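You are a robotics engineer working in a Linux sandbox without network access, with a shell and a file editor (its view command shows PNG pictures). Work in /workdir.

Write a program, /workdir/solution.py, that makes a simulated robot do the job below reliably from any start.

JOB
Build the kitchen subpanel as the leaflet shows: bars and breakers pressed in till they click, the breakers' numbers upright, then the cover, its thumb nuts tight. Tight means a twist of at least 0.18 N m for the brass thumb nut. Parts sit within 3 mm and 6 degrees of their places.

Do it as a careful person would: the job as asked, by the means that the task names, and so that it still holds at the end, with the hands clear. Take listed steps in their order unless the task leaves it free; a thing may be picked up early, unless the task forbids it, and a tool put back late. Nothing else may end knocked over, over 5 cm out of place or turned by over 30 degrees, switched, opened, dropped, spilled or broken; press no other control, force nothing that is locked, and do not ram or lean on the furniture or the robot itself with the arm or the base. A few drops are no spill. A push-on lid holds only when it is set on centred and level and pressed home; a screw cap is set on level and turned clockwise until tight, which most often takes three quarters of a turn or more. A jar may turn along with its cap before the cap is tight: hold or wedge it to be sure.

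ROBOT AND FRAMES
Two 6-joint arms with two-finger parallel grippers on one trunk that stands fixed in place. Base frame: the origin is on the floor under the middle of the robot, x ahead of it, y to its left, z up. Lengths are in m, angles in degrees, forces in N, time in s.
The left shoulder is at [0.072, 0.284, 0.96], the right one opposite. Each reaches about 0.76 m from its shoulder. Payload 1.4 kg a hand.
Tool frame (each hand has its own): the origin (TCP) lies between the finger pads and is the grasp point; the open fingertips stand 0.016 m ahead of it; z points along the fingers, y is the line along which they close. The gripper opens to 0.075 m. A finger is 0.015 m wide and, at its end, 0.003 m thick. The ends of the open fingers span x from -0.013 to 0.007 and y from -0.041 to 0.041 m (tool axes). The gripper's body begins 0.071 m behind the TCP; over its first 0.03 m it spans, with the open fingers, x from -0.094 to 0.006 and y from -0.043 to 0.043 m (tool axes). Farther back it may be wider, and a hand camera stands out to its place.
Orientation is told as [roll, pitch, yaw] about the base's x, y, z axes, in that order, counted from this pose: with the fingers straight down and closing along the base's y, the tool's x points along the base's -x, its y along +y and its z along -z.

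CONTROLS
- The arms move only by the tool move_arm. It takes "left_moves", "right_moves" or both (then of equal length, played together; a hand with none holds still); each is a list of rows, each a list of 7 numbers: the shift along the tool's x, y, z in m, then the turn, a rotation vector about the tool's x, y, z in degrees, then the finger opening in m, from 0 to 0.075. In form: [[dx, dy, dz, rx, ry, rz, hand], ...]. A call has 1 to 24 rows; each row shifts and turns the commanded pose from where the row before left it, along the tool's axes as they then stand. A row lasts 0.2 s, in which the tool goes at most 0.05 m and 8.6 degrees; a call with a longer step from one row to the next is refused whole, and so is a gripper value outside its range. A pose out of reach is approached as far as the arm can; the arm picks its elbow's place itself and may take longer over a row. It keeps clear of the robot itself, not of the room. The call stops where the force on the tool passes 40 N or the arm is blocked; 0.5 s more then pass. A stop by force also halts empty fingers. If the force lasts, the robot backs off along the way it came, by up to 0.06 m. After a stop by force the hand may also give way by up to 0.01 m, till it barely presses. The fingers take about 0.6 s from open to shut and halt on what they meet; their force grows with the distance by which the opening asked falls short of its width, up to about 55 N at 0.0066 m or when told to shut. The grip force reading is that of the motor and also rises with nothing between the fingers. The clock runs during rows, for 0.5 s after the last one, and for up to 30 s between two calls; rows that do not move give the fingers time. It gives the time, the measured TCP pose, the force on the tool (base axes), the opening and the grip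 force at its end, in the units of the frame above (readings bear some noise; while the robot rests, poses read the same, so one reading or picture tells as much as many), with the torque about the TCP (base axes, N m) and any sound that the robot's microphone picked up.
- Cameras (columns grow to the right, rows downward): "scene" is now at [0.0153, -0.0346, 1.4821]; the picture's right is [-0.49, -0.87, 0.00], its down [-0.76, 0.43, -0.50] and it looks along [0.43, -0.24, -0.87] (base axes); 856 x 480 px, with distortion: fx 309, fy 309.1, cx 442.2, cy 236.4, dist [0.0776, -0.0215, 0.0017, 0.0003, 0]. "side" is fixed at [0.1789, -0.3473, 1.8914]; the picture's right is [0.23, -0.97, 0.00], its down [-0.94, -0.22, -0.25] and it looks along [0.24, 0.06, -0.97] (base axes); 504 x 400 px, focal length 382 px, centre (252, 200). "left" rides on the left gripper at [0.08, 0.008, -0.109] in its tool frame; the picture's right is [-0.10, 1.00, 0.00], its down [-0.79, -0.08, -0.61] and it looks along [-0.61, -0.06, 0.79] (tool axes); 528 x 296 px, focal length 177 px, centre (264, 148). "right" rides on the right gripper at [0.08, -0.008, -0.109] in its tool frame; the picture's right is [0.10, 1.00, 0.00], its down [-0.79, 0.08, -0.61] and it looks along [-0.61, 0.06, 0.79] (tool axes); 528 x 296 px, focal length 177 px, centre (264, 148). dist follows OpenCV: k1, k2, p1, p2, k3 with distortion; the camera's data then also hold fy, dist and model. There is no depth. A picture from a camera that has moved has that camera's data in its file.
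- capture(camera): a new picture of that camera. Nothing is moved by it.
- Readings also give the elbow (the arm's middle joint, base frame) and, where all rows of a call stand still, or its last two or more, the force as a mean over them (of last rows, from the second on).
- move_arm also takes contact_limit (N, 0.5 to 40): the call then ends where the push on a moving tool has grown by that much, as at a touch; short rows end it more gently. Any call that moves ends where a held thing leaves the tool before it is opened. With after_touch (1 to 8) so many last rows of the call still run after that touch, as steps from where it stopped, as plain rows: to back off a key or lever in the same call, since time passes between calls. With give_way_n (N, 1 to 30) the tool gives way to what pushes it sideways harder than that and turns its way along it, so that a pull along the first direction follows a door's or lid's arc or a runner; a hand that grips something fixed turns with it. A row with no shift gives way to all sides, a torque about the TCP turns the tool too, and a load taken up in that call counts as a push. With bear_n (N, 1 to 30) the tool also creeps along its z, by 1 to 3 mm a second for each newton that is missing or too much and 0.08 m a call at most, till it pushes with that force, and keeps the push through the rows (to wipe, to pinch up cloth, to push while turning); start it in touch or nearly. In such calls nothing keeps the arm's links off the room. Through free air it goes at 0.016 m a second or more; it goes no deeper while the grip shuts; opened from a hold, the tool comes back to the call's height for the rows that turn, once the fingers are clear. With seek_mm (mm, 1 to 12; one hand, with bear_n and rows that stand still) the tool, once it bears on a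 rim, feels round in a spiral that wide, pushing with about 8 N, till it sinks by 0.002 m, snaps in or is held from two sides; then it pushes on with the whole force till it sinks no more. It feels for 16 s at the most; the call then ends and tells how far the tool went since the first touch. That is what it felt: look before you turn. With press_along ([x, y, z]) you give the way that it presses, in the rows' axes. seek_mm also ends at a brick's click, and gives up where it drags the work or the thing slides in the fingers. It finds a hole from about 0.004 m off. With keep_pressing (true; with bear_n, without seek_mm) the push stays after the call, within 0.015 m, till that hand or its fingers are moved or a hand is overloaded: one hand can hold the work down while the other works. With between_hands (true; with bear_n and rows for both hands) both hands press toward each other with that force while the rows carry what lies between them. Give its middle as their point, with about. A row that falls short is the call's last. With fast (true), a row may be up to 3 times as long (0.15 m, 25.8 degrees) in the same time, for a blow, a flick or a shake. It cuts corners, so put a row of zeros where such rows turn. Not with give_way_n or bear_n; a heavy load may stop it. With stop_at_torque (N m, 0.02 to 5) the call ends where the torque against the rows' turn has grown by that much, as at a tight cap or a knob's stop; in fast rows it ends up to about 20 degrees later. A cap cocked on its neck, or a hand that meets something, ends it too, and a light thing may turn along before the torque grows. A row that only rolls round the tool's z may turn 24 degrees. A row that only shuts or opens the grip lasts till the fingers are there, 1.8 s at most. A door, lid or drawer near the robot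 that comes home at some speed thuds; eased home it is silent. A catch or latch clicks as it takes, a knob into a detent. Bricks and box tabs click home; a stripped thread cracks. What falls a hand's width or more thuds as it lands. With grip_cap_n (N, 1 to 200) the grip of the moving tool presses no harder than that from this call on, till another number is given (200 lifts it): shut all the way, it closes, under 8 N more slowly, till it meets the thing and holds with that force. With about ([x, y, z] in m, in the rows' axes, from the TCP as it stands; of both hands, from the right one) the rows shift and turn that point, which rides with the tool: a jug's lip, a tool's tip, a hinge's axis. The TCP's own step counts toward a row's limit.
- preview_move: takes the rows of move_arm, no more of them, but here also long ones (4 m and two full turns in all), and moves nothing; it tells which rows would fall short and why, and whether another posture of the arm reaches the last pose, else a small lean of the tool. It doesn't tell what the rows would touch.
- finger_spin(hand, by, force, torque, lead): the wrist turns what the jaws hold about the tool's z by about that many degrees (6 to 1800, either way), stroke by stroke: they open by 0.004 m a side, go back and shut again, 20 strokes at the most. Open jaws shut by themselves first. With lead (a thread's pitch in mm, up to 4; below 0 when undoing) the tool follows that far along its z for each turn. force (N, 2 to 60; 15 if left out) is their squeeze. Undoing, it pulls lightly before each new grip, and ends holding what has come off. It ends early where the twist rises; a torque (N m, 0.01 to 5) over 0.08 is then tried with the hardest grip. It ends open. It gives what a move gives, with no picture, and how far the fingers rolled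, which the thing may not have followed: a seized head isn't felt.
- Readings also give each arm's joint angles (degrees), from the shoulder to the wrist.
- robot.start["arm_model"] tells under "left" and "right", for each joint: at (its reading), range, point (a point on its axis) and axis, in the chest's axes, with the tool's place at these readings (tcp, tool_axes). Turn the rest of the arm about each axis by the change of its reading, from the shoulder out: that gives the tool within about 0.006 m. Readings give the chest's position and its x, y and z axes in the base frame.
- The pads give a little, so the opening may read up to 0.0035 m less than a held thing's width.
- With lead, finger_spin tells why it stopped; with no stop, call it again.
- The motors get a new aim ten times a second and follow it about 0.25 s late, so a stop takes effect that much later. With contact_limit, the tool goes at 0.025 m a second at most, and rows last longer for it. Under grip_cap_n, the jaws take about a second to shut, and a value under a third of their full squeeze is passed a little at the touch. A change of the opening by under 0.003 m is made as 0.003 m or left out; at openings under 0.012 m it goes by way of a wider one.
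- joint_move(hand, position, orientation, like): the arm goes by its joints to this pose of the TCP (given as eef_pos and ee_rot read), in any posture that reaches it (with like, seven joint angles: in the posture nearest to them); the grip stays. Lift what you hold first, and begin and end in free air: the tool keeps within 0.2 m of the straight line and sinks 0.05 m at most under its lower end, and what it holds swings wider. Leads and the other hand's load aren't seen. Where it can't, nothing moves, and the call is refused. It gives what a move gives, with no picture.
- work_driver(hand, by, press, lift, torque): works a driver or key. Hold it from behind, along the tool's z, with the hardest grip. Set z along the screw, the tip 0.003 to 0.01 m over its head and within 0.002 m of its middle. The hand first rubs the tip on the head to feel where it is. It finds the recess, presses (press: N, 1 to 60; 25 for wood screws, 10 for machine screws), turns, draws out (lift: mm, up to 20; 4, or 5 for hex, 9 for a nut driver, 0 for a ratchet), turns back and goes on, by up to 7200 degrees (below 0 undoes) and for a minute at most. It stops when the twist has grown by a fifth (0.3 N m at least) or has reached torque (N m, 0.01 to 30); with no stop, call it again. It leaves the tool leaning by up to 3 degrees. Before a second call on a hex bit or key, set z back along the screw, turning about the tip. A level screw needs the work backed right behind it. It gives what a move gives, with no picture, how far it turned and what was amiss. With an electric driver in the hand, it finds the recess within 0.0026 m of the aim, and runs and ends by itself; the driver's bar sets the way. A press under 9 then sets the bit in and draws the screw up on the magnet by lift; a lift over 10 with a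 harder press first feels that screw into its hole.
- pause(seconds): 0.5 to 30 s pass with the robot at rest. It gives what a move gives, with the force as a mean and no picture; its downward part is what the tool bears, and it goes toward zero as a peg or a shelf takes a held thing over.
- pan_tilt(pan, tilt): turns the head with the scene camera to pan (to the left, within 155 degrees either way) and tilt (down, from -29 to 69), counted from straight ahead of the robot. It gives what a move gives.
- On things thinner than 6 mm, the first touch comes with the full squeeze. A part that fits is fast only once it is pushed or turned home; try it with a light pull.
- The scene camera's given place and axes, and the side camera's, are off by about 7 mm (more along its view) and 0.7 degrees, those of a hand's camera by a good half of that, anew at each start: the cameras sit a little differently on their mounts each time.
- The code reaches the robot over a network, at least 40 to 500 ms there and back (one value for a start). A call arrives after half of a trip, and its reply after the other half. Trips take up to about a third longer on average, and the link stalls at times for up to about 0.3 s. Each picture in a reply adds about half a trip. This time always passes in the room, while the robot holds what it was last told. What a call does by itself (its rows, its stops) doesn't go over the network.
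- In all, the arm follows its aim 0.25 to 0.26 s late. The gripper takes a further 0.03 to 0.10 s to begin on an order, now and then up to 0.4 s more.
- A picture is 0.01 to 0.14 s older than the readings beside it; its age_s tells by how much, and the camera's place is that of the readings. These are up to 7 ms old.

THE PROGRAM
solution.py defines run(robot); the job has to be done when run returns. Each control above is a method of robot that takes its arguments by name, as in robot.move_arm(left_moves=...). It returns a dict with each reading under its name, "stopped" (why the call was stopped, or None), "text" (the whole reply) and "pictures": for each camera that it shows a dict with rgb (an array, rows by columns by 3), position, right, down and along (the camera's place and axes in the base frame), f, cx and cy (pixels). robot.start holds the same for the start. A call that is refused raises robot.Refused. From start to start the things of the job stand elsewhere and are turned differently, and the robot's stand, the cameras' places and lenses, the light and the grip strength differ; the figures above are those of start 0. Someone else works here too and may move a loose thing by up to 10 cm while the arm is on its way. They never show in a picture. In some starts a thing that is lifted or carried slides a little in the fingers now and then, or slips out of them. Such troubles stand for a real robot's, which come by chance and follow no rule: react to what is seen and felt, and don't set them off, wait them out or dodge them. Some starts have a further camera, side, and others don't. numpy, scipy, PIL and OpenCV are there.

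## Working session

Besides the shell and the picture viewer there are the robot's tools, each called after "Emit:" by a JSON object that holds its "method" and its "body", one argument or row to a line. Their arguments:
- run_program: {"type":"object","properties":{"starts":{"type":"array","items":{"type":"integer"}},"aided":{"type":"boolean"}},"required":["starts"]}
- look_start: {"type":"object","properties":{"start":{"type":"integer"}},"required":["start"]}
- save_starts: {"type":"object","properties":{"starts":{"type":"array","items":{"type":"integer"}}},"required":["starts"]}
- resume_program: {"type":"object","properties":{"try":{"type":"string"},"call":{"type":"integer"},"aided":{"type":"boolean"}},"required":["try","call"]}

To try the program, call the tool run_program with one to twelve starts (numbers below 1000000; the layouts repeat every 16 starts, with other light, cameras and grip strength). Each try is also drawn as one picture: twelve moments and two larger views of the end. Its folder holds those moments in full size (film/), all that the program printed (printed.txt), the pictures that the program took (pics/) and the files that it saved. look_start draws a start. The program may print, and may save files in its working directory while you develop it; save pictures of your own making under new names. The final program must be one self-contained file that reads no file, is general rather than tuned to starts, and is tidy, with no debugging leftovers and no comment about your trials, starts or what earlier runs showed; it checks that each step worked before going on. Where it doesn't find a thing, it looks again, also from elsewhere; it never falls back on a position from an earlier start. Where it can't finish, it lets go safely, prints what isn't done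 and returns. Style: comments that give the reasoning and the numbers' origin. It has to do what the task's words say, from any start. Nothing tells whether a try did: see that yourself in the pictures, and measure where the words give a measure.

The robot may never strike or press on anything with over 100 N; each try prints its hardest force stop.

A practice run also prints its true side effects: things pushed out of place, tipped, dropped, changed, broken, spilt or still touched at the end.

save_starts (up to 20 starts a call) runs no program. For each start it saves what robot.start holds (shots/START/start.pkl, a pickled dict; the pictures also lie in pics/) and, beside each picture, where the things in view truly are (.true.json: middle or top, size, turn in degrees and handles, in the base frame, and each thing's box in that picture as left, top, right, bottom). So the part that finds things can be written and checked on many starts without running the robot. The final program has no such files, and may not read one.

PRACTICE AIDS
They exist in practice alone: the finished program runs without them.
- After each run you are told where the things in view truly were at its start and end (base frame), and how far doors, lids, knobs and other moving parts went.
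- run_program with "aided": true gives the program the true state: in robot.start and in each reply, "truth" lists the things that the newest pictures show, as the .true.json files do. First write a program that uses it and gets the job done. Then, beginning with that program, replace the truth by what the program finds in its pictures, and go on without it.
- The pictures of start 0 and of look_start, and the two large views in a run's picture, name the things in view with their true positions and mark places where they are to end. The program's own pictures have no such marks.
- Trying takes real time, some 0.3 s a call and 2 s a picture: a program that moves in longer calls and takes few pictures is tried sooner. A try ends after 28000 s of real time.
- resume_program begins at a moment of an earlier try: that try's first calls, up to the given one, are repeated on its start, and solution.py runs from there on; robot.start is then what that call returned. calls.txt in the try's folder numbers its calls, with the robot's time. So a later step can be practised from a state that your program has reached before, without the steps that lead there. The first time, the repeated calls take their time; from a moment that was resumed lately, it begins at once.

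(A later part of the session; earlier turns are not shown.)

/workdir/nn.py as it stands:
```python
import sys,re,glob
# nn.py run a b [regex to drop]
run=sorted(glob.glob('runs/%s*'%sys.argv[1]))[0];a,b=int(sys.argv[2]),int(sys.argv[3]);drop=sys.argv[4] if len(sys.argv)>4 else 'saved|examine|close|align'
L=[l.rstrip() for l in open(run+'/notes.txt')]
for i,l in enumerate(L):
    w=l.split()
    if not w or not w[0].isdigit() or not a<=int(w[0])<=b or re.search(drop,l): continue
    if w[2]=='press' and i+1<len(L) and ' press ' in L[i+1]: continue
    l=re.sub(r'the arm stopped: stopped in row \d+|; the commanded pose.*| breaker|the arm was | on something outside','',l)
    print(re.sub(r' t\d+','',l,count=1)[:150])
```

```bash
cd /workdir && cat src/work.py
```

```text
from plan import *


def widest(cell, thing, tools, width, most=0.02):
    """The widest opening, up to most beyond the thing's width, at which the gripper keeps clear at these poses."""
    openings = np.minimum(width + np.arange(most, 0.005, -0.002), 0.075)
    gaps = [hand_gap(np.array(tools), opening, cell.solids(thing)[1:]).min() for opening in openings]
    return openings[np.argmax(np.minimum(gaps, 0.004) + 0.3 * openings)]


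def approach(cell, thing, T, width, opening):
    """The pose just clear of a thing from which the gripper has the most room on its way to the grasp T."""
    ways = np.array([mix * np.array([0, 0, 1]) - (1 - mix) * T[:3, 2] for mix in (1, 0.67, 0.33, 0)])
    ways = pose(ways[:, None] / np.linalg.norm(ways, axis=1)[:, None, None] * np.arange(0.004, 0.041, 0.004)[:, None]) @ T
    way = max(ways, key=lambda tools: np.minimum(hand_gap(tools, opening, cell.solids()[1:]), 0.008).sum())
    clear = hand_gap(way, max(width - 0.008, 0), [(thing.kind.blocks, thing.T)]) > 0.006
    return way[max(clear.argmax(), 2) if clear.any() else -1]


def look_closely(cell, arm, thing):
    """Brings the map of a thing and its neighbours, and the tool's place among them, up to date.

    If the thing isn't there, it is looked for elsewhere, and the answer is False."""
    cam = arm.picture()
    snap(cell, ("close", cell.things.index(thing)))  #dev
    located = cell.locate(arm, cam)
    claim(cell, cam, thing)
    if weigh_poses(cell, arm, cam, thing, [thing.T])[1][0] < 400:
        # It is hidden from here: the hand looks from above, and comes back.
        joints = arm.joints()
        note("hidden")  #dev
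        look_again(cell, arm, thing, thing.middle)
        cell.travel(arm, joints)
        cell.locate(arm, arm.picture())
        return thing.T is not None
    if not examine(cell, arm, cam, thing) and not examine(cell, arm, cam, thing, 0.13):
        cell.phantoms.append((thing.name, thing.middle))
        look_again(cell, arm, thing, thing.middle)
        return False
    if thing.resting:
        # That the thing rests on the bench tells the camera's height and tilt, also where the box is out of sight.
        shapes, things = cell.scene(cam, arm)
        k = things.index(thing)
        fit = Fit(cam, shapes, [k, 0] if located else [k], [k], diagonal(loose(0.002, 0.3), planar(thing.T, 0.003, rad(2))), BENCH, False)
        thing.T = fit.things[k][1]
        arm.believe(cam.T)
        note("close", "located" if located else "", cell.last_locate[0], "%.2f" % cell.last_locate[1], fmt(cell.last_locate[2][:3]), fmt(fit.x[:3] * 1e3))  #dev
    for other in cell.things:
        if other is not thing and other.T is not None and not other.home and np.linalg.norm(other.middle - thing.middle) < 0.13:
            old = other.T
            fit = cell.refit(arm, cam, other, 0.003, 3)
            if fit.share.max() < 0.45:
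                other.T = old
                # A neighbour in good view that doesn't match may lie another way, and so be in the fingers' way.
                if fit.count > 100 and other.name != "cover":
                    examine(cell, arm, cam, other, 0.03)
    return True


def moved(A, B):
    """Whether two poses differ by more than a plan's slack."""
    return np.linalg.norm((A - B)[:3, 3]) > 0.015 or np.linalg.norm((A - B)[:3, :3]) > 0.3


def take(cell, arm, thing, g):
    """Picks a thing up with its grasp number g. Returns False if a look shows that the plan no longer holds."""
    G, width, planned = thing.kind.tools[g], thing.kind.widths[g], thing.T
    arm.grip(widest(cell, thing, [planned @ G], width))
    cell.travel(arm, arm.solve(lookout(planned @ G))[0])
    if not look_closely(cell, arm, thing):
        thing.blame(g, 1.0)
        return False
    thing.T = min(thing.T @ thing.kind.turns, key=lambda T: np.linalg.norm(T - planned))
    T = thing.T @ G
    opening = widest(cell, thing, [T], width)
    if moved(T, planned @ G) or not np.isfinite(strain(*arm.solve(T), 0.5)) or hand_gap(T[None], opening, cell.solids(thing)[1:])[0] < 0:
        note("replan", fmt(six(inv(planned) @ thing.T)), strain(*arm.solve(T), 0.5))  #dev
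        thing.blame(g, 0.2)
        return False
    arm.grip(opening)
    hover = approach(cell, thing, T, width, opening)
    arm.line(hover, speed=0.06)
    arm.settle(hover, 0.0018, PAD, tries=3)
    arm.line(T, speed=0.04)
    if arm.settle(T, 0.0018, PAD, 0.8) < 0.005:
        arm.grip(0)
    note("gripped", fmt(six(inv(T) @ arm.tool())), "w %.1f of %.1f, open %.0f" % (arm.width * 1e3, width * 1e3, opening * 1e3), fmt((hover - T)[:3, 3] * 1e3, 0))  #dev
    # The pads give by up to 3.5 mm.
    if not -0.005 < arm.width - width < 0.002:
        arm.grip(opening)
        arm.line(hover, lookout(T))
        thing.lead = 0.0
        raise Setback("the fingers missed")
    # The pads have turned and pushed the thing's faces into line with their own.
    off = inv(T) @ arm.tool()
    cell.held, cell.origin, arm.load = thing, thing.T if thing.resting else None, arm.width
    cell.grasp = cell.anchor = G @ pose(off[:3, 3] * (1, 0, 1), rot(1, logm(off[:3, :3])[1]))
    cell.down, cell.slid = -T[2, :3], False
    arm.line(up(arm.tool(), 0.03))
    return True


def drag(cell, thing, after, start, end):
    """Draws a thing over the bench with the shut fingertips on its top, from start to end, towards the pose after."""
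    planned = thing.T
    cost, arm, tools, tip = drag_hand(cell, np.linspace(start, end, 3), cell.solids(thing))
    note("drag", thing.name, "%.1f" % cost, arm.hand, fmt(start[:2] * 1e3, 0), fmt((end - start)[:2] * 1e3, 0))  #dev
    arm.grip(0)
    cell.travel(arm, arm.solve(lookout(tools[0]))[0])
    if not look_closely(cell, arm, thing):
        return
    thing.T = min(thing.T @ thing.kind.turns, key=lambda T: np.linalg.norm(T - planned))
    if moved(thing.T, planned):
        return
    shift = pose(apply(thing.T @ inv(planned), start) - start)
    tools, thing.pulled = shift @ tools, thing.pulled + 1
    # Pads grip a little better than the bench does, so a push of a few times its weight takes the thing along.
    force = {"ground bar": 7, "green breaker": 5}.get(thing.name, 3) + min(thing.pulled, 4)
    way = (end - start) / np.linalg.norm(end - start)
    arm.settle(arm.over(tools[0], 0.008, tip), 0.002, tip, turn=0.01)
    arm.push((0, 0, -force), tip, arm.lower(tools[0], tip))
    arm.line(*tools[1:], speed=0.04, touch=True, bend=arm.bend(force * (0.5 * way - (0, 0, 1)), tip))
    thing.T = shift @ after
    arm.relax()
    arm.line(up(arm.tool(), 0.02), lookout(arm.tool()))
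    cam = arm.picture()
    cell.locate(arm, cam)
    if not examine(cell, arm, cam, thing, 0.05):
        look_again(cell, arm, thing, (start + end) / 2)


def watch(cell, arm, T):
    """Looks at the held thing and the box. Returns the thing's shift and turn from pose T, and whether it showed."""
    cam = arm.picture()
    snap(cell, "watch")  #dev
    share = refit_held(cell, arm, cam)
    cell.locate(arm, cam)
    miss = offset(T, arm.tool() @ inv(cell.grasp))
    note("watch", mmd(miss), "held %.2f" % share, fmt(six(inv(cell.anchor) @ cell.grasp)), "slid" * cell.slid, cell.last_locate[0], "%.2f" % cell.last_locate[1], truly(cell, cell.held, arm.tool() @ inv(cell.grasp)))  #dev
    cell.scene(cam, arm); show(cell, cam, [cell.held.T], cell.held)  #dev
    return miss, share > 0.1


def align(cell, arm, T, height, within, turn=0.03, tries=5):
    """Brings the held thing to where it will sink by this height to pose T, by pictures of it and of the box."""
    for k in range(tries + 1):
        hover = arm.over(T @ cell.grasp, height, cell.foot)
        if k and arm.settle(hover, within, cell.foot, turn=turn, tries=0) < within:
            return
        if k < tries:
            arm.settle(hover, 0.7 * within, cell.foot, turn=turn)
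            if not watch(cell, arm, hover @ inv(cell.grasp))[1]:
                raise Setback("the camera doesn't see what the hand holds")


def carry(cell, arm, poses, fees, entry, height):
    """Takes the held thing to about this height over that of the poses which suits the grasp best, and returns the pose."""
    there, solids = None, cell.solids()
    for _ in range(4):
        tools = poses @ cell.grasp
        cost = fees + strain(*arm.solve(tools), 0.5)
        if entry is not None:
            cost += strain(*arm.solve(entry @ tools), 0.3) / 2 + squint(tools, solids)
        some = np.isfinite(cost)
        if some.any():
            cost[some] += tightness([arm], tools[some], np.full(some.sum(), arm.width), solids, SWING * (entry is None))[0]
        if not np.isfinite(cost.min()):
            break
        if there is not None and cost[there] < cost.min() + 1.5:
            return poses[there]
        there = cost.argmin()
        note("carry to", there, "%.1f" % cost[there])  #dev
        goal = arm.solve(up(tools[there], height) if entry is None else arm.over(tools[there], height, cell.foot))[0]
        cell.travel(arm, goal, detour(cell, arm, goal))
        watch(cell, arm, poses[there])
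    raise Setback("the grasp doesn't suit the place")


def touch_down(cell, arm, T, force):
    """Lowers the held thing to pose T and lets it bear with a force. Returns its shift and turn from T."""
    joints = arm.lower(T @ cell.grasp, cell.foot)
    pre = offset(T, arm.tool() @ inv(cell.grasp))  #dev
    arm.push((0, 0, -force), cell.foot, joints)
    mid = offset(T, arm.tool() @ inv(cell.grasp))  #dev
    arm.relax()
    note("down", mmd(pre), mmd(mid), mmd(offset(T, arm.tool() @ inv(cell.grasp))))  #dev
    return offset(T, arm.tool() @ inv(cell.grasp))


def let_go(cell, arm, T):
    """Opens the fingers on the held thing, which comes to rest at T, and draws the hand away."""
    thing, tool, width = cell.held, arm.tool(), arm.width + 0.001
    opening = widest(cell, thing, [tool], width, 0.014)
    cell.held, thing.T = None, T
    arm.grip(opening)
    arm.line(approach(cell, thing, tool, width, opening), lookout(tool), speed=0.06)


def put_down(cell, arm, T):
    """Sets the held thing on the bench: at pose T, or elsewhere if there is none or the way it is held doesn't allow that."""
    thing = cell.held
    stops, tolls = stops_for(cell, thing)
    # Held so that it can't be set on any face, it is let go with its lowest corner, or the fingers', just over the bench.
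    tools = pose(stops[::7, None, :3, 3], rot(2, rad([-60, 0, 60])) @ rot(1, rad(-30)) @ DOWN).reshape(-1, 4, 4)
    balls = cell.balls(arm)
    tools[:, 2, 3] += BENCH + 0.002 - (apply(tools, balls[:, :3])[..., 2] - balls[:, 3]).min(1)
    if T is not None:
        stops, tolls = np.concatenate([[T], stops]), np.r_[0, 4 + tolls + np.linalg.norm(stops - T, axis=(1, 2))]
    stops, tolls = np.concatenate([stops, tools @ inv(cell.grasp)]), np.r_[tolls, np.full(len(tools), 30)]
    for _ in range(3):
        T = carry(cell, arm, stops, tolls, None, 0.03)
        arm.settle(arm.over(T @ cell.grasp, 0.012, cell.foot), 0.003, cell.foot, turn=0.06)
        miss = touch_down(cell, arm, T, 2.0)
        if miss[2] < 0.012:
            break
        # Something is in the way there.
        tolls = tolls + 20 * (np.linalg.norm((stops - T)[:, :3, 3], axis=1) < 0.06)
    let_go(cell, arm, pose(miss[:3] * (1, 1, 0)) @ T)
    if not thing.resting:
        look_again(cell, arm, thing, thing.middle)


def sweep(cell, arm, rake, thing, shove):
    """Pushes a thing that the fingers can't reach with the part that they hold, and puts that back."""
    for height in (0.05, 0.025):
        options = rakings(cell, thing, rake, shove, cell.grasp[None], [arm])
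        if not options:
            raise Setback("the grasp doesn't suit the stroke")
        way = options[0][3]
        note("rake", "over" if height > .03 else "down", "%.1f" % options[0][0], fmt(apply(inv(cell.box), thing.middle)[:2] * 1e3, 0), fmt((way[-1] - way[0])[:2, 3] * 1e3, 0))  #dev
        cell.travel(arm, arm.solve(up(way[0] @ cell.grasp, height))[0])
        watch(cell, arm, way[0])
    tools, tip = way @ cell.grasp, apply(inv(cell.grasp), rake.kind.outline[(rake.kind.outline @ way[0, 2, :3]).argmin()])
    arm.settle(arm.over(tools[0], 0.018, tip), 0.002, tip, turn=0.02)
    arm.lower(tools[0], tip)
    note("rake down", mmd(offset(tools[0], arm.tool(), tip)))  #dev
    # It slides on the bench under a light push, and stops where the arm gives by more than pushing a part takes.
    for T in tools[1:]:
        arm.line(T, speed=0.05, touch=True, bend=arm.bend((0, 0, -1), tip))
        note("raked", mmd(offset(T, arm.tool(), tip)))  #dev
        if np.linalg.norm(offset(T, arm.tool(), tip)[:3]) > 0.016:
            break
    shift = (apply(arm.tool(), tip) - apply(tools[0], tip)) * (1, 1, 0)
    thing.T, centre = pose(shift) @ thing.T, thing.middle + 0.7 * shift
    arm.relax()
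    arm.line(up(arm.tool(), 0.03))
    watch(cell, arm, way[-1])
    try:
        put_down(cell, arm, cell.origin)
    finally:
        thing.T, thing.strayed = None, True
    look_again(cell, arm, thing, centre)


def fingertips(cell, thing, S):
    """The arm, opening, tool pose and point between the fingertips that press hardest on a part in its seat S.

    The tips stand side by side along the box, and the hand leans about that line, so both bear and the part can't tip.
    The wrist sets the limit, so the push should slant away from the arm: from the part's near side, astride a toggle."""
    if "bar" in thing.name:
        half, spots = 0.007, [(-0.002, y, 0.024, 0.008) for y in (0, 0.005, -0.005, 0.01, -0.01)]
    else:
        half, spots = 0.0195, [(x, 0, NOSE / 1000, 0.012) for x in (0.001, 0.004, 0.007)]
        spots += [(x, 0, NOSE / 1000, thing.kind.size[1] - 0.007) for x in (-0.005, -0.011)]
    yaws, leans, points = (v.ravel() for v in np.mgrid[-30:31:5, -70:31:2, :len(spots)])
    R, spots, openings = S[:3, :3] @ rot(2, rad(yaws)) @ rot(1, rad(leans)) @ DOWN, np.array(spots)[points, :3], np.array(spots)[points, 3]
    low = FINGERS[((R @ FINGERS[:, :3].T)[:, 2] - FINGERS[:, 3]).argmin(1)]
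    tips = low[:, :3] * (1, 0, 1) - low[:, 3:4] * R[:, 2]
    tools, ways, options = pose(apply(S, spots) - (R @ tips[..., None])[..., 0], R), -spots / spots[:, 2:] @ S[:3, :3].T, []
    # A slanting push loses some of its force to the seat's walls; both tips have to stand on the part's top.
    fees = crowding(hand_gap(up(tools, 0.004), openings, cell.solids()) + 0.001) + 3 * np.linalg.norm(ways[:, :2], axis=1)
    fees[np.abs(spots[:, 0]) + (openings / 2 + 0.001) * np.abs(np.sin(rad(yaws))) > half - 0.002] = np.inf
    for arm in cell.arms:
        joints, spare = arm.solve(tools)
        bends = np.abs(ways[:, None] @ jacobian(arm.hand, joints, tips)[:, :3] / STIFFNESS)[:, 0]
        cost = strain(joints, spare) + 500 * bends.max(1) + 100 * bends.sum(1) + 200 * bends[:, 4:].sum(1) + np.where(spare > 0.011, 0, 9)
        options += zip(cost + fees, [arm] * len(R), openings, tools, tips)
    note("fingertip cost %.1f" % min(o[0] for o in options), fmt(spots[np.argmin([o[0] for o in options]) % len(R)] * 1e3, 0), yaws[np.argmin([o[0] for o in options]) % len(R)])  #dev
< truncated lines 279-491 >
...ll.last_locate[1], truly(cell, thing, S))  #dev
    show(cell, cam, [fit.things[k][1]], thing)  #dev
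    return fit.x[8]


def stroke(arm, thing, way, squeeze, twist, turning):
    """Grips a nut and turns it along the way till the twist grows by so much. Returns whether it did."""
    arm.grip(0, grip_cap_n=squeeze)
    if not 0.021 < arm.width < 0.028:
        arm.grip(0.044, grip_cap_n=200)
        thing.T, thing.turned = None, 0
        raise Setback("no nut between the fingers")
    start, tight = arm.tool(), False
    try:
        arm.follow(arm.solve(way[1:])[0], touch=True, turning=turning, stop_at_torque=twist)
    except Stopped as stop:
        tight = "torque" in str(stop)
        if not tight:
            raise
    finally:
        note("stroke", squeeze, tight, "w %.1f f %.0f" % (arm.width * 1e3, arm.reply[arm.hand + "_gripper_force"]), "tz %.2f" % arm.reply[arm.hand + "_torque"][2], fmt(six(inv(way[-1]) @ arm.tool())), arm.reply.get("heard"))  #dev
        k = np.linalg.norm(way - arm.tool(), axis=(1, 2)).argmin()
        thing.turned += 5 * k
        arm.grip(0.044, grip_cap_n=200)
    arm.follow(arm.solve(way[k::-1])[0])
    return tight


def tighten(cell, thing, S):
    """Runs a nut down its stud and tightens it. Returns whether it is tight on the cover."""
    arm, way = best_stroke(cell, thing, S)
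    if arm is None:
        return False
    arm.grip(0.044)
    thing.T = S
    before = nut_height(cell, arm, thing, way)
    arm.line(up(way[0], 0.025), up(way[0], THREAD * max(1 - thing.turned / 360 / TURNS, 0)), speed=0.06)
    most, firm, done = thing.turned + 360 * (TURNS + 3), False, False
    while not done and thing.turned < most:
        here = up(way, THREAD * max(1 - thing.turned / 360 / TURNS, 0))
        # Squeezed with 25 N the pads slip at about 0.35 N m, which spares the thread when the nut comes home at speed.
        # Then the full grip and a slow turn have to meet 0.3 N m at once: well over the 0.18 asked for.
        tight = stroke(arm, thing, here[:6], 200, 0.3, 8) if firm else stroke(arm, thing, here, 25, 0.2, 37)
        done, firm = firm and tight, tight
    note("turned", thing.turned, done)  #dev
    arm.line(up(arm.tool(), 0.025))
    # A nut that binds early stands high. The height seen is off by up to 3 mm, but by the same before and after.
    after = nut_height(cell, arm, thing, way)
    return done and (thing.turned > 180 * TURNS or after < 0.0025 or before - after > 0.003)


def fit_nut(cell, arm, thing, S):
    """The nut takes its stud from 2.5 mm off, but along the line of sight a picture of it is out by up to 7 mm.

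    So it is first set on the stud's tip with its hole well aside: the height of that touch tells the error."""
    end = carry(cell, arm, *goals_for(cell, thing.name, S), 0.03)
    depth = (STUD_TIP - RIM - 2) / 1000 - THREAD
    for side in (1, -1, 1):
        sight = (end @ cell.grasp @ arm.mount - end)[:3, 3]
        level, rise = sight * (1, 1, 0) / np.linalg.norm(sight[:2]), sight[2] / np.linalg.norm(sight)
        aside = pose(np.cross(level, (0, 0, 0.0055 * side))) @ end
        align(cell, arm, up(aside, depth), 0.012, 0.0012, 0.012, 3)
        error = touch_down(cell, arm, aside, 1.0)[2] - depth
        note("felt %.1f" % (error * 1e3), "elev %.0f" % np.degrees(np.arcsin(sight[2] / np.linalg.norm(sight))))  #dev
        # A nut that has met nothing on its way down has missed the stud, or is on it.
        for step in (0, 0.0025, -0.0025) if error > 0.002 - depth else ():
            # The touch is good to half of what the picture is, so it tells little where the sight is low.
            aim = pose((error * rise * np.sqrt(1 - rise ** 2) / (rise ** 2 + 0.25) + step) * level + (0, 0, error)) @ end
            arm.line(up(arm.tool(), 0.006), speed=0.04)
            arm.settle(arm.over(up(aim, depth) @ cell.grasp, 0.005, cell.foot), 0.0006, cell.foot, turn=0.008, tries=5)
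            snap(cell, "watch") if D.robot and arm.picture() else 0; note("aim", step, truly(cell, thing, up(end, depth)))  #dev
            if touch_down(cell, arm, aim, 1.0)[2] < depth - 0.0045:
                # It may also have slipped down beside the stud, 16 mm off.
                if np.linalg.norm(watch(cell, arm, end)[0][:2]) < 0.008:
                    return let_go(cell, arm, end)
                break
        arm.line(up(arm.tool(), 0.02), speed=0.04)
    raise Setback("the nut doesn't find its stud")


# For each sort of part: how it is brought onto its seat, and how it is made fast there.
METHODS = dict(bar=(fit_bar, press), breaker=(fit_breaker, press), cover=(fit_cover, check_cover), nut=(fit_nut, tighten))


def transfer(cell, thing, steps, finish):
    """Carries out a plan's first step. If that is also its last, the held thing goes to the function finish, if there is one."""
    note("plan", thing.name, desc(thing, steps))  #dev
    arm, g, thing.T, goal = steps[0]
    try:
        if take(cell, arm, thing, g):
            if len(steps) > 1 or finish is None:
                put_down(cell, arm, goal)
            else:
                finish(cell, arm, thing)
    except Setback:
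        thing.blame(g, 1.5)
        raise


def by_pull(cell, thing, without=(), most=np.inf):
    """The move that drags a breaker to where it is easier to take, if that costs less than most.

    The metal parts cling to the bench more than to a fingertip."""
    pull = thing.resting and "breaker" in thing.name and plan_pull(cell, thing, without, most - thing.pulled)
    return functools.partial(drag, cell, thing, *pull) if pull else None


def clear_for(cell, thing, other, spared):
    """The move that takes another part away from a thing, if there is one."""
    stops = stops_for(cell, other, avoid=[(thing.middle, 0.2), (other.middle, 0.1)])
    return next_move(cell, [other], (*stops, None), spared=(*spared, thing)) if len(spared) < 2 and other not in spared else None


def by_rake(cell, thing, spared):
    """The move that pushes a thing nearer with another part, or makes way for that; if there is one."""
    if not thing.resting or thing.name == "cover" or not (raking := plan_raking(cell, thing)):
        return None
    shove, rake, steps = raking
    note("raking", thing.name, fmt(shove[2] * 1e3, 0), fmt(shove[0][:2], 2), [t.name for t in shove[3]])  #dev
    if shove[3]:
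        return next(filter(None, (clear_for(cell, thing, other, spared) for other in shove[3])), None)
    return functools.partial(transfer, cell, rake, steps, functools.partial(sweep, thing=thing, shove=shove))


def next_move(cell, things, goals, finish=None, spared=()):
    """The move that best helps one of the things towards the goal poses, as a function to call; None if there is none."""
    cost, steps, thing = min(((*plan(cell, t, *goals), t) for t in things), key=lambda option: option[0])
    if steps:
        hardship = effort(cell, thing, thing.T, cell.solids(thing))
        note("next", thing.name, "%.1f %.1f" % (cost, hardship))  #dev
        move = hardship > 4 and by_pull(cell, thing, most=hardship) or hardship > 7 and by_rake(cell, thing, spared)
        return move or functools.partial(transfer, cell, thing, steps, finish)
    if move := next(filter(None, (by_rake(cell, t, spared) for t in things if behind(cell, t))), None):
        return move
    # Rather than pull a thing awkwardly, room is made for it.
    for most in (5, np.inf):
        if move := next(filter(None, (by_pull(cell, t, most=most) for t in things)), None):
            return move
        # That neighbour goes whose absence, with that of the nearer ones, frees it.
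        for t in things if len(spared) < 2 else ():
            others = [o for o in cell.things if o.T is not None and not o.home and o is not t and o not in spared and o.name != "cover"]
            others = sorted(others, key=lambda o: np.linalg.norm(o.middle - t.middle))[:5]
            for k, other in enumerate(others):
                if most == 5 and plan(cell, t, *goals, without=others[:k + 1])[1] or by_pull(cell, t, others[:k + 1], most):
                    if move := clear_for(cell, t, other, spared):
                        return move
    return next(filter(None, (by_rake(cell, t, spared) for t in things if not behind(cell, t))), None)


def choose(cell, name, S):
    """The next move for a part of this name and its seat S, or None."""
    loose = [t for t in cell.things if t.T is not None and not t.home]
    # What lies behind the box is fetched out first: that takes the room in the empty box, or a bar as a rake.
    bench, _, *fixed = cell.solids(*loose)
    built = [block("steel", 100, 150, (0, STUD_TIP + 5))], cell.box
    for t in loose:
        if t.name != name and behind(cell, t) and effort(cell, t, t.T, [bench, built, *fixed]) > 4:
            if move := next_move(cell, [t], (*stops_for(cell, t), None)):
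                return move
    things = [t for t in loose if t.name == name]
    # One that is in the box already would be in another's way.
    things = [t for t in things if not t.resting] or things
    return next_move(cell, things, goals_for(cell, name, S), functools.partial(METHODS[name.split()[-1]][0], S=S)) if things else None


def recover(cell):
    """Frees the hand after a setback: what it has lost is looked for, and what it holds is put back."""
    arm, thing, cell.arm.load = cell.arm, cell.held, 0.0
    arm.relax()
    where = arm.tool()
    arm.line(up(where, 0.04), speed=0.06)
    if thing and arm.width < 0.005:
        cell.held = None
        look_again(cell, arm, thing, where[:3, 3])
    elif thing:
        arm.load = arm.width
        put_down(cell, arm, cell.origin)


def on_seat(thing, S, slack=1.0):
    """Whether a thing stands on the seat S, or up its stud, give or take what a picture from afar leaves open."""
    miss = min((offset(S, T) for T in thing.T @ thing.kind.turns), key=lambda miss: np.linalg.norm(miss[3:]))
    return np.linalg.norm(miss / (0.005, 0.005, 0.009, 0.15, 0.15, 0.2)) < slack


def open_seats(cell):
    """The leaflet's parts that are not fitted, each with its seat."""
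    return [(name, cell.box @ S) for name, S in LEAFLET if not any(t.home and np.allclose(t.T, cell.box @ S) for t in cell.things)]


def mend(cell, near):
    """A latch has let go since the work at this place began: presses the likeliest part again."""
    # The part that has just clicked is less likely than its neighbours, and so is one that has been pressed in vain.
    thing = min(cell.clicked, key=lambda t: (np.linalg.norm(t.T[:3, 3] - near) or 0.045) + 0.08 * t.pressed)
    S, thing.pressed = thing.T, thing.pressed + 1
    note("MEND", thing.name, fmt(S[:2, 3] * 1e3, 0))  #dev
    try:
        press(cell, thing, S)
    finally:
        # One that has jumped off its seat is fitted anew; one that merely doesn't show is taken to be there still.
        thing.home = thing.T is None or on_seat(thing, S)
        thing.T = S if thing.home else thing.T


def search_anew(cell, name):
    """Forgets what is known of the loose parts of this name, and looks for them. One that doesn't show keeps its last place."""
    things = [t for t in cell.things if t.name == name and not t.home]
    known, cell.phantoms = [t.T for t in things], []
    for t in things:
        t.T, t.mishaps, t.strayed = None, 0.0, True
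    survey(cell)
    for t, T in zip(things, known):
        if t.T is None and T is not None and all(o.T is None or np.linalg.norm((o.T - T)[:3, 3]) > 0.02 for o in things):
            t.T = T


def install(cell, name, S):
    """Brings a part of this name to its seat S and makes it fast, deciding anew after every move. Returns whether that worked."""
    troubled, done, vain, searches = False, False, 0, 0
    for _ in range(50):
        try:
            if troubled:
                recover(cell)
            troubled = False
            save(cell, name)  #dev
            if done and cell.robot.latched >= len(cell.clicked):
                return True
            if done:
                mend(cell, S[:3, 3])
                continue
            things = [t for t in cell.things if t.name == name and not t.home and t.T is not None]
            thing = next((t for t in things if on_seat(t, S, 2.5)), None)
            # A part that is askew, or has been pressed thrice in vain, is set in afresh if it can be. A nut is never pulled at.
            fresh = not thing or "nut" not in name and (vain > 2 or not on_seat(thing, S))
            if move := fresh and choose(cell, name, S):
                vain = 0
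                move()
            elif thing:
                vain += 1
                done = METHODS[name.split()[-1]][1](cell, thing, S)
                if done:
                    thing.T, thing.home = S, True
                    continue
                note("NOT FAST", name)  #dev
                if thing.T is None:
                    look_again(cell, cell.arm, thing, S[:3, 3])
            elif (searches := searches + 1) < 5:
                note("NO MOVE", name, len(things))  #dev
                search_anew(cell, name)
            if searches == 5 or vain > 9:
                break
        except (Setback, cell.robot.Refused, np.linalg.LinAlgError) as setback:
            note("SETBACK", name, setback)  #dev
            troubled = True
        except (TypeError, ValueError, IndexError, AttributeError, KeyError, NameError, StopIteration):  #dev
            note("CRASH", name, crashed(), loud=True); troubled = True  #dev
    return False


def begin(cell):
    """Finds the box, calibrates both arms on it and finds the parts. Returns whether there is a box."""
    cell.things = [Thing(name) for name in TELLTALE for part, _ in LEAFLET if part == name]
    cams = [find_box(cell)]
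    if cell.box is not None:
        for arm in cell.arms:
            cams += cell.calibrate(arm)
        survey(cell, cams)
    return cell.box is not None


def stand_down(cell):
    """Puts down what a hand may still hold, and takes both hands away."""
    for step in (recover, recover, *[functools.partial(Cell.park, arm=arm) for arm in cell.arms * 2]):
        if cell.held or step is not recover:
            with contextlib.suppress(Setback):
                step(cell)


def run(robot):
    cv2.setNumThreads(1)
    cell = Cell(robot)
    try:
        # A few rounds to spare, for parts that come loose again.
        for _ in range(len(LEAFLET) + 4 if begin(cell) else 0):
            if not open_seats(cell) or not install(cell, *open_seats(cell)[0]):
                break
    except Setback as setback:
        print("Stopped:", setback)
    stand_down(cell)
    left = [name for name, _ in (LEAFLET if cell.box is None else open_seats(cell))]
    left += ["a bar or breaker has come loose"] * (cell.robot.latched < len(cell.clicked))
    print("Not done: " + ", ".join(left) if left else "The subpanel is built.")
```

```bash
cd /workdir && sed -n 279,492p src/work.py
```

```text
    cost, *best = min(options, key=lambda option: option[0])
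    if not np.isfinite(cost):
        raise Setback("no room to press it")
    return best


def force_home(cell, arm, thing, S, tip, joints):
    """Presses harder and harder from these joint readings, till one more latch holds. Returns whether that came about.

    The push has to aim at the middle of the part's foot. Its line is uncertain, so its aim sweeps across that."""
    latched, way = cell.robot.latched, S[:3, 3] - apply(arm.tool(), tip)
    outward, along = np.array([np.cos(joints[0]), np.sin(joints[0]), 0]), S[:3, thing.kind.size[:2].argmax()]
    across = np.cross(along, (0, 0, min(thing.kind.size.min() / 4, 0.0055)))
    sweep = np.array([(0, 0), (0, 1), (0, -1), (1, -1), (1, 1), (0, 0)]) @ (0.005 * np.sign(along @ outward) * along, across)
    for share, wide in ((0.5, 1), (0.8, 1), (1, 1), (1, 1.5)):
        # The joints' friction turns the push outward by about 4 degrees.
        ways = (way + wide * sweep) / -way[2] - 0.07 * outward
        # At 11.5 degrees of bend in a joint the arm stops as blocked, and at 40 N by force.
        most = ways * np.minimum(rad(10.3) / np.abs(arm.bend(ways, tip)).max(1, keepdims=True), 30)
        with contextlib.suppress(Stopped):
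            arm.push([*share * most, 0.2 * most[0]], tip, joints, 0.07)
        slid = (apply(arm.tool(), tip) - S[:3, 3] + way)[:2]
        note("press", "%.1f" % (share * -most[0, 2]), fmt(way * 1e3, 0), fmt(slid * 1e3), fmt(share * -most[:5, 2], 0), arm.reply["stopped"], "snap" * (cell.robot.latched > latched))  #dev
        if cell.robot.latched > latched or np.linalg.norm(slid) > 0.01:
            break
    return cell.robot.latched > latched


def press(cell, thing, S):
    """Presses a part into its seat S with the fingertips on its top. Returns whether it has clicked."""
    thing.T = S
    arm, opening, T, tip = fingertips(cell, thing, S)
    arm.grip(opening)
    cell.travel(arm, arm.solve(arm.over(T, 0.025, tip))[0])
    cam = arm.picture()
    snap(cell, ("press", cell.things.index(thing)))  #dev
    cell.locate(arm, cam)
    claim(cell, cam, thing)
    # A bar that stands on its pocket's rim looks much like one in it, since its screws repeat every 10 mm.
    starts = [S @ pose((0, y, abs(y) / 4)) for y in (0, 0.007, -0.007)] if "bar" in thing.name else lookalikes(thing, [S], cam)
    for shift, turn in ((0.002, 2), (0.005, 4)):
        poses, merits, borne = judge(cell, arm, cam, thing, starts, shift, turn)
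        best = merits.argmax()
        note("seated", fmt(six(inv(S) @ poses[best])), *[fmt(v, 2) for v in cell.last_judge[::2]], borne[best], arm.hand, "lean %.0f" % np.degrees(np.arccos(-T[2, 2])), truly(cell, thing, poses[best]))  #dev
        if borne[best]:
            break
    show(cell, cam, [poses[best]], thing)  #dev
    thing.T = poses[best] if borne[best] else None
    if thing.T is None or not on_seat(thing, S, 2.5):
        return False
    # A hard landing may have been enough.
    if cell.robot.latched > len(cell.clicked):
        return True
    along, start = S[:3, thing.kind.size[:2].argmax()], pose(offset(S, thing.T, apply(inv(S) @ T, tip))[:3]) @ T
    miss = offset(S, thing.T)[:3] @ along - LOOKS_FARTHER * ("breaker" in thing.name)
    arm.settle(arm.over(start, 0.011, tip), 0.0012, tip, turn=0.01)
    joints = arm.lower(start, tip)
    arm.push((0, 0, -4), tip, joints)
    # Tips that stop high have landed on the toggle.
    before, ready = arm.tool(), offset(start, arm.tool(), tip)[2] < 0.004
    note("landed", mmd(offset(start, arm.tool(), tip)))  #dev
    if ready and abs(miss) > 0.0028:
        # A part that far off may stand on the funnel's rim, and would shoot away: it is first drawn along under a light push.
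        arm.push(-4.5 * np.sign(miss) * along - (0, 0, 6), tip, joints)
        arm.push((0, 0, -4), tip, joints)
        note("drawn %.1f" % (offset(before, arm.tool(), tip)[:3] @ along * 1e3))  #dev
        if abs(offset(before, arm.tool(), tip)[:3] @ along) > 0.002:
            thing.T, ready = S, False
    clicked = ready and force_home(cell, arm, thing, S, tip, joints)
    arm.relax()
    arm.line(up(arm.tool(), 0.025))
    return clicked


def fit_bar(cell, arm, thing, S):
    goal = carry(cell, arm, *goals_for(cell, thing.name, S), 0.025)
    # Tilted, it is drawn against the pocket's near wall, or its far edge would fall on the funnel.
    tilted = goal[2, 2] < 0.999
    bearing = (0, 0, -3.5) - 2 * tilted * S[:3, 0]
    for _ in range(3):
        align(cell, arm, goal, 0.012, 0.0015, thing.kind.size[1] / 2.4, 3)
        joints, ends = arm.lower(goal @ cell.grasp, cell.foot), []
        # The bar is worked to and fro along its length. In the pocket it then moves only by what the arm gives.
        for forces in ((0, 4), (-4,), (4,), (0,)):
            arm.push(bearing + np.outer(forces, S[:3, 1]), cell.foot, joints, 0.04)
            ends.append(apply(arm.tool(), cell.foot) @ S[:3, 1])
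        arm.relax()
        note("worked", fmt((np.array(ends) - S[:3, 3] @ S[:3, 1]) * 1e3))  #dev
        # The pocket's funnel takes each end of the bar from 3.2 mm off.
        miss = watch(cell, arm, goal)[0]
        across = abs(miss[0] - 0.001 * tilted) + abs(miss[5]) * thing.kind.size[1] / 2
        if ends[2] - ends[1] < 0.0085 and abs(ends[2] - ends[0]) < 0.0035 and across < 0.0035 and np.abs(miss[1:3]).max() < 0.007:
            return let_go(cell, arm, S)
        arm.line(arm.over(goal @ cell.grasp, 0.014, cell.foot))
    raise Setback("the bar doesn't find its pocket")


def slip_between(cell, arm, S, side):
    """Two neighbours leave a breaker 0.8 mm a side. So it goes in rolled: low edge first, then sliding down one of them."""
    low, toward = apply(inv(cell.grasp), (0, side * 0.0123, 0)), side * S[:3, 1]
    for _ in range(4):
        start = rolled(S, side, 0.004, 7, 0.004)
        align(cell, arm, start, 0.017, 0.0015, 0.04, 3)
        arm.lower(start @ cell.grasp, low)
        note("edge down", fmt(six(inv(start) @ arm.tool() @ inv(cell.grasp))))  #dev
        if offset(start @ cell.grasp, arm.tool(), low)[2] < 0.0035:
            arm.line(rolled(S, side, 0.006, 7) @ cell.grasp, speed=0.01, touch=True, bend=arm.bend(2 * toward - (0, 0, 0.5), low))
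            note("edge across", fmt(six(inv(rolled(S, side, 0.006, 7)) @ arm.tool() @ inv(cell.grasp))))  #dev
            arm.line(*[rolled(S, side, *step) @ cell.grasp for step in ((0.009, 2.5), (0.02, 2), (0.028, 1))], speed=0.02, touch=True,
                     bend=arm.bend(toward - (0, 0, 1), low))
            note("between", mmd(offset(rolled(S, side, 0.028, 1), arm.tool() @ inv(cell.grasp))))  #dev
            if offset(rolled(S, side, 0.028, 1) @ cell.grasp, arm.tool(), low)[2] < 0.007:
                return
        arm.line(arm.over(start @ cell.grasp, 0.02, low), speed=0.05)
    raise Setback("the breaker doesn't get between its neighbours")


def fit_breaker(cell, arm, thing, S):
    sides, seen = neighbours(cell, S, thing.kind.size[1]), S @ pose((LOOKS_FARTHER, 0, 0))
    carry(cell, arm, *goals_for(cell, thing.name, S), 0.06 if sides else 0.03)
    if len(sides) == 2:
        slip_between(cell, arm, seen, sides[0])
        watch(cell, arm, seen)
    elif sides:
        beside = seen @ pose((0, -0.007 * sides[0], 0.025)) @ cell.grasp
        arm.line(up(beside, 0.047))
        arm.settle(up(beside, 0.047), 0.003, cell.foot, tries=2)
        arm.line(beside, speed=0.05)
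    # Over a neighbour the fingers can't go all the way down: from there the breaker slides.
    solids = cell.solids()
    height = next((h for h in np.arange(0, 0.03, 0.001) if hand_gap(up(seen, h)[None] @ cell.grasp, arm.width + 0.008, solids)[0] > 0.001), 0.03)
    # Two neighbours guide it sideways, and would be levered out if it were moved against them.
    end, free = up(seen, height), np.array([1, 0, 1, 0, 1, 0]) if len(sides) == 2 else np.ones(6)
    for k in range(4):
        if len(sides) == 2:
            arm.slide([up(end, h) @ cell.grasp for h in (0.02,) * bool(k) + (0.014, 0.008, 0.004, 0)], cell.foot, free)
        else:
            align(cell, arm, end, 0.008 if sides else 0.022, 0.0013, 0.02, 3)
            if height > 0.004:
                arm.lower(end @ cell.grasp, cell.foot)
            else:
                touch_down(cell, arm, end, 2.0)
        # The tray's funnel takes the breaker from 3.2 mm off, less what the picture is out by.
        miss = watch(cell, arm, end)[0] * free
        if abs(miss[0]) < 0.002 + 0.0005 * k and abs(miss[1]) < 0.003 and miss[2] < 0.005:
            arm.relax()
            return let_go(cell, arm, S)
    raise Setback("the breaker doesn't find its place")


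def fit_cover(cell, arm, thing, S):
    carry(cell, arm, *goals_for(cell, thing.name, S), 0.045)
    top, angles = up(S, (STUD_TIP - RIM) / 1000), np.arange(0, 4.1 * np.pi, np.pi / 6)
    for _ in range(4):
        align(cell, arm, top, 0.01, 0.0012, 0.12, 4)
        note("aligned", mmd(offset(top, arm.tool() @ inv(cell.grasp))))  #dev
        for radius in (0, 0.002, 0.004):
            if radius:
                # It rests on a stud's tip: it feels round under a light push, till the hole comes by.
                spiral = np.c_[np.cos(angles), np.sin(angles), 0 * angles] * np.linspace(radius - 0.002, radius, len(angles))[:, None]
                arm.line(*pose(spiral) @ up(top, -0.003) @ cell.grasp, speed=0.012, touch=True, bend=arm.bend((0, 0, -1), cell.foot))
                note("spiral", radius, mmd(offset(top, arm.tool() @ inv(cell.grasp))))  #dev
            elif touch_down(cell, arm, up(top, -0.004), 1.0)[2] > 0.0045:
                continue
            if offset(top, arm.tool() @ inv(cell.grasp))[2] < -0.0015:
                arm.line(S @ cell.grasp, speed=0.02, touch=True, bend=arm.bend((0, 0, -1), cell.foot))
                if watch(cell, arm, S)[0][2] < 0.0045:
                    return let_go(cell, arm, S)
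        arm.line(up(arm.tool(), 0.008), arm.over(top @ cell.grasp, 0.015, cell.foot), speed=0.04)
        watch(cell, arm, top)
    raise Setback("the cover doesn't find its studs")


def check_cover(cell, thing, S):
    """Looks from both sides whether the cover lies on the box's rim."""
    misses = []
    for arm, y in zip(cell.arms, (0.1, -0.1)):
        for cam in hand_view(cell, arm, (-0.03, y, 0.06), (-0.2, y, 0.2)):
            thing.T = S
            if cell.locate(arm, cam) and cell.refit(arm, cam, thing, 0.002, 1, 2).share.max() > 0.4:
                misses.append(np.linalg.norm(offset(S, thing.T, (-0.03, y, 0))[:3]))
            note("cover", fmt(six(inv(S) @ thing.T)), fmt(cell.last_locate[3:], 2), misses, truly(cell, thing, thing.T))  #dev
            show(cell, cam, [thing.T], thing)  #dev
    thing.T = S if np.mean(misses or 1) < 0.003 else None
    return thing.T is not None


def best_stroke(cell, thing, S):
    """The arm and the tool poses of the longest clockwise stroke round a stud, the hand leaning about its closing axis."""
    grasps = thing.kind.tools[thing.kind.tools[:, 1, 1] > 0]
    tools = up(S, 0.002) @ pose(R=rot(2, -rad(np.arange(0, 360, 5)))) @ grasps[:, None]
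    flat, solids, options = tools.reshape(-1, 4, 4), cell.solids(thing), []
    gap = np.minimum(hand_gap(flat, 0.026, solids), hand_gap(flat, 0.044, solids))
    for arm in cell.arms:
        joints, spare = arm.solve(flat)
        cost = np.where((gap > 0.003) & (spare > 0.008), strain(joints, spare, 1.5), np.inf).reshape(len(grasps), -1)
        for row, way in zip(np.tile(cost, 2), np.tile(tools, (1, 2, 1, 1))):
            for first in np.nonzero(np.isinf(row[:-1]) & np.isfinite(row[1:]))[0][:2] + 1:
                count = np.isinf(np.r_[row[first:], np.inf]).argmax()
                options.append((count - row[first:first + count].mean(), arm, way[first:first + count]))
    return max(options, key=lambda option: option[0], default=(0, None, None))[1:]


def nut_height(cell, arm, thing, way):
    """Goes to look at a nut from the start of its stroke. Returns how far it stands over the cover."""
    S = thing.T
    cell.travel(arm, arm.solve(lookout(way[0]))[0])
    cam = arm.picture()
    cell.locate(arm, cam)
    shapes, things = cell.scene(cam, arm)
    k = things.index(thing)
    fit = Fit(cam, shapes, [k], [k], diagonal(np.zeros((6, 0)), np.diag([0.0003, 0.0003, 0.005, 0.005, 0.005, 0])), BENCH)
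    note("nut height", fmt(fit.x[6:9] * 1e3), "%.2f" % fit.share[k], cell.last_locate[0], "%.2f" % cell.last_locate[1], truly(cell, thing, S))  #dev
    show(cell, cam, [fit.things[k][1]], thing)  #dev
```

```bash
cd /workdir && (timeout 280 python mock.py 0:3 3 8 > o1.txt 2>&1 & timeout 280 python mock.py 0:3 9 11 > o2.txt 2>&1; wait); tail -20 o1.txt; tail -20 o2.txt
```

```text
   23 rake over 6.8 [185 6] [-34 -238]
   25 rake down 6.8 [185 6] [-34 -238]
   178 drag red breaker 0.4 right [713 -402] [22 -39]
3 calls 262 t 477 cpu 44
   36 rake over 12.1 [157 -63] [-3 -180]
   37 rake down 12.1 [157 -63] [-3 -180]
   194 NO MOVE neutral bar 1
   194 NO MOVE neutral bar 1
   194 NO MOVE neutral bar 1
   194 NO MOVE neutral bar 1
  FAILED 2 neutral bar
8 calls 195 t 333 cpu 56
   0 drag white breaker 0.3 right [650 -94] [-52 -30]
   9 drag red breaker 0.4 right [616 5] [90 -156]
   42 rake over 10.4 [132 -49] [16 -209]
   44 rake down 10.4 [132 -49] [16 -209]
9 calls 269 t 473 cpu 73
   53 rake over 11.6 [169 -130] [-54 -140]
   54 rake down 11.6 [169 -130] [-54 -140]
   110 rake over 12.3 [107 -271] [-224 86]
   112 rake down 12.3 [107 -271] [-224 86]
11 calls 352 t 616 cpu 64
```

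```bash
cd /workdir && python nn.py 044_start94 0 140 'watch|saved|travel' | cut -c1-260 | head -90
```

```text
41 missing []
41 next cover 6.5 0.0
41 plan cover U[536 340]-lx35/35-U
46 examine cover [1.51 1.36 1.31] [0.79 0.53 0.50] [22581] 0 True [2 -0 0 0 0 0] lead 0.25
46 close located 967 0.58 [-0.1 1.6 -0.7] [-0.4 -0.8 0.9]
55 gripped [1.7 -0.1 2.0 -0.1 -0.1 -0.4] w 11.7 of 11.0, open 31 [0 0 24]
56 carry to 0 4.8
74 aligned [1.7 -0.7 9.5 -0.1 -1.2 0.0]
79 down [0.7 -1.5 0.4 0.1 0.0 0.1] [-0.5 -1.1 -1.1 0.3 0.3 0.2] [2.1 -2.1 3.9 0.2 -0.1 0.0]
80 spiral 0.002 [2.8 -1.1 -1.9 0.2 -0.2 -0.1]
83 spiral 0.004 [4.5 -2.5 -1.6 0.0 0.1 -0.2]
102 aligned [1.5 -0.8 8.2 -0.5 -0.8 -0.0]
106 down [2.2 -0.8 3.3 -0.3 -0.5 -0.3] [3.5 -0.4 2.2 -0.0 -0.4 -0.3] [7.1 -2.0 6.3 -0.3 -1.0 -0.4]
107 spiral 0.002 [1.9 0.7 -2.9 0.3 0.2 0.0]
113 cover [0.0 0.0 0.0 0.0 0.0 0.0] [0.34 0.34] [] T[1.0 -1.0 0.2]
116 cover [0.0 0.0 0.0 0.0 0.0 0.0] [0.27 0.27] [] T[1.0 -1.0 0.2]
116 NOT FAST cover
123 find cover True 1 [12 9 41 0 -8 0]
123 next cover 2.6 0.0
123 plan cover U[610 42]-lx21/20-U
128 examine cover [0.97] [0.50] [22401] 0 True [-4 -2 3 1 2 2] lead 0.25
135 gripped [8.2 -2.6 -15.7 0.8 2.7 0.8] w 30.9 of 11.0, open 31 [0 0 24]
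137 SETBACK cover the fingers missed
139 next cover 3.6 0.0
139 plan cover U[606 40]-lx24/25-U
```

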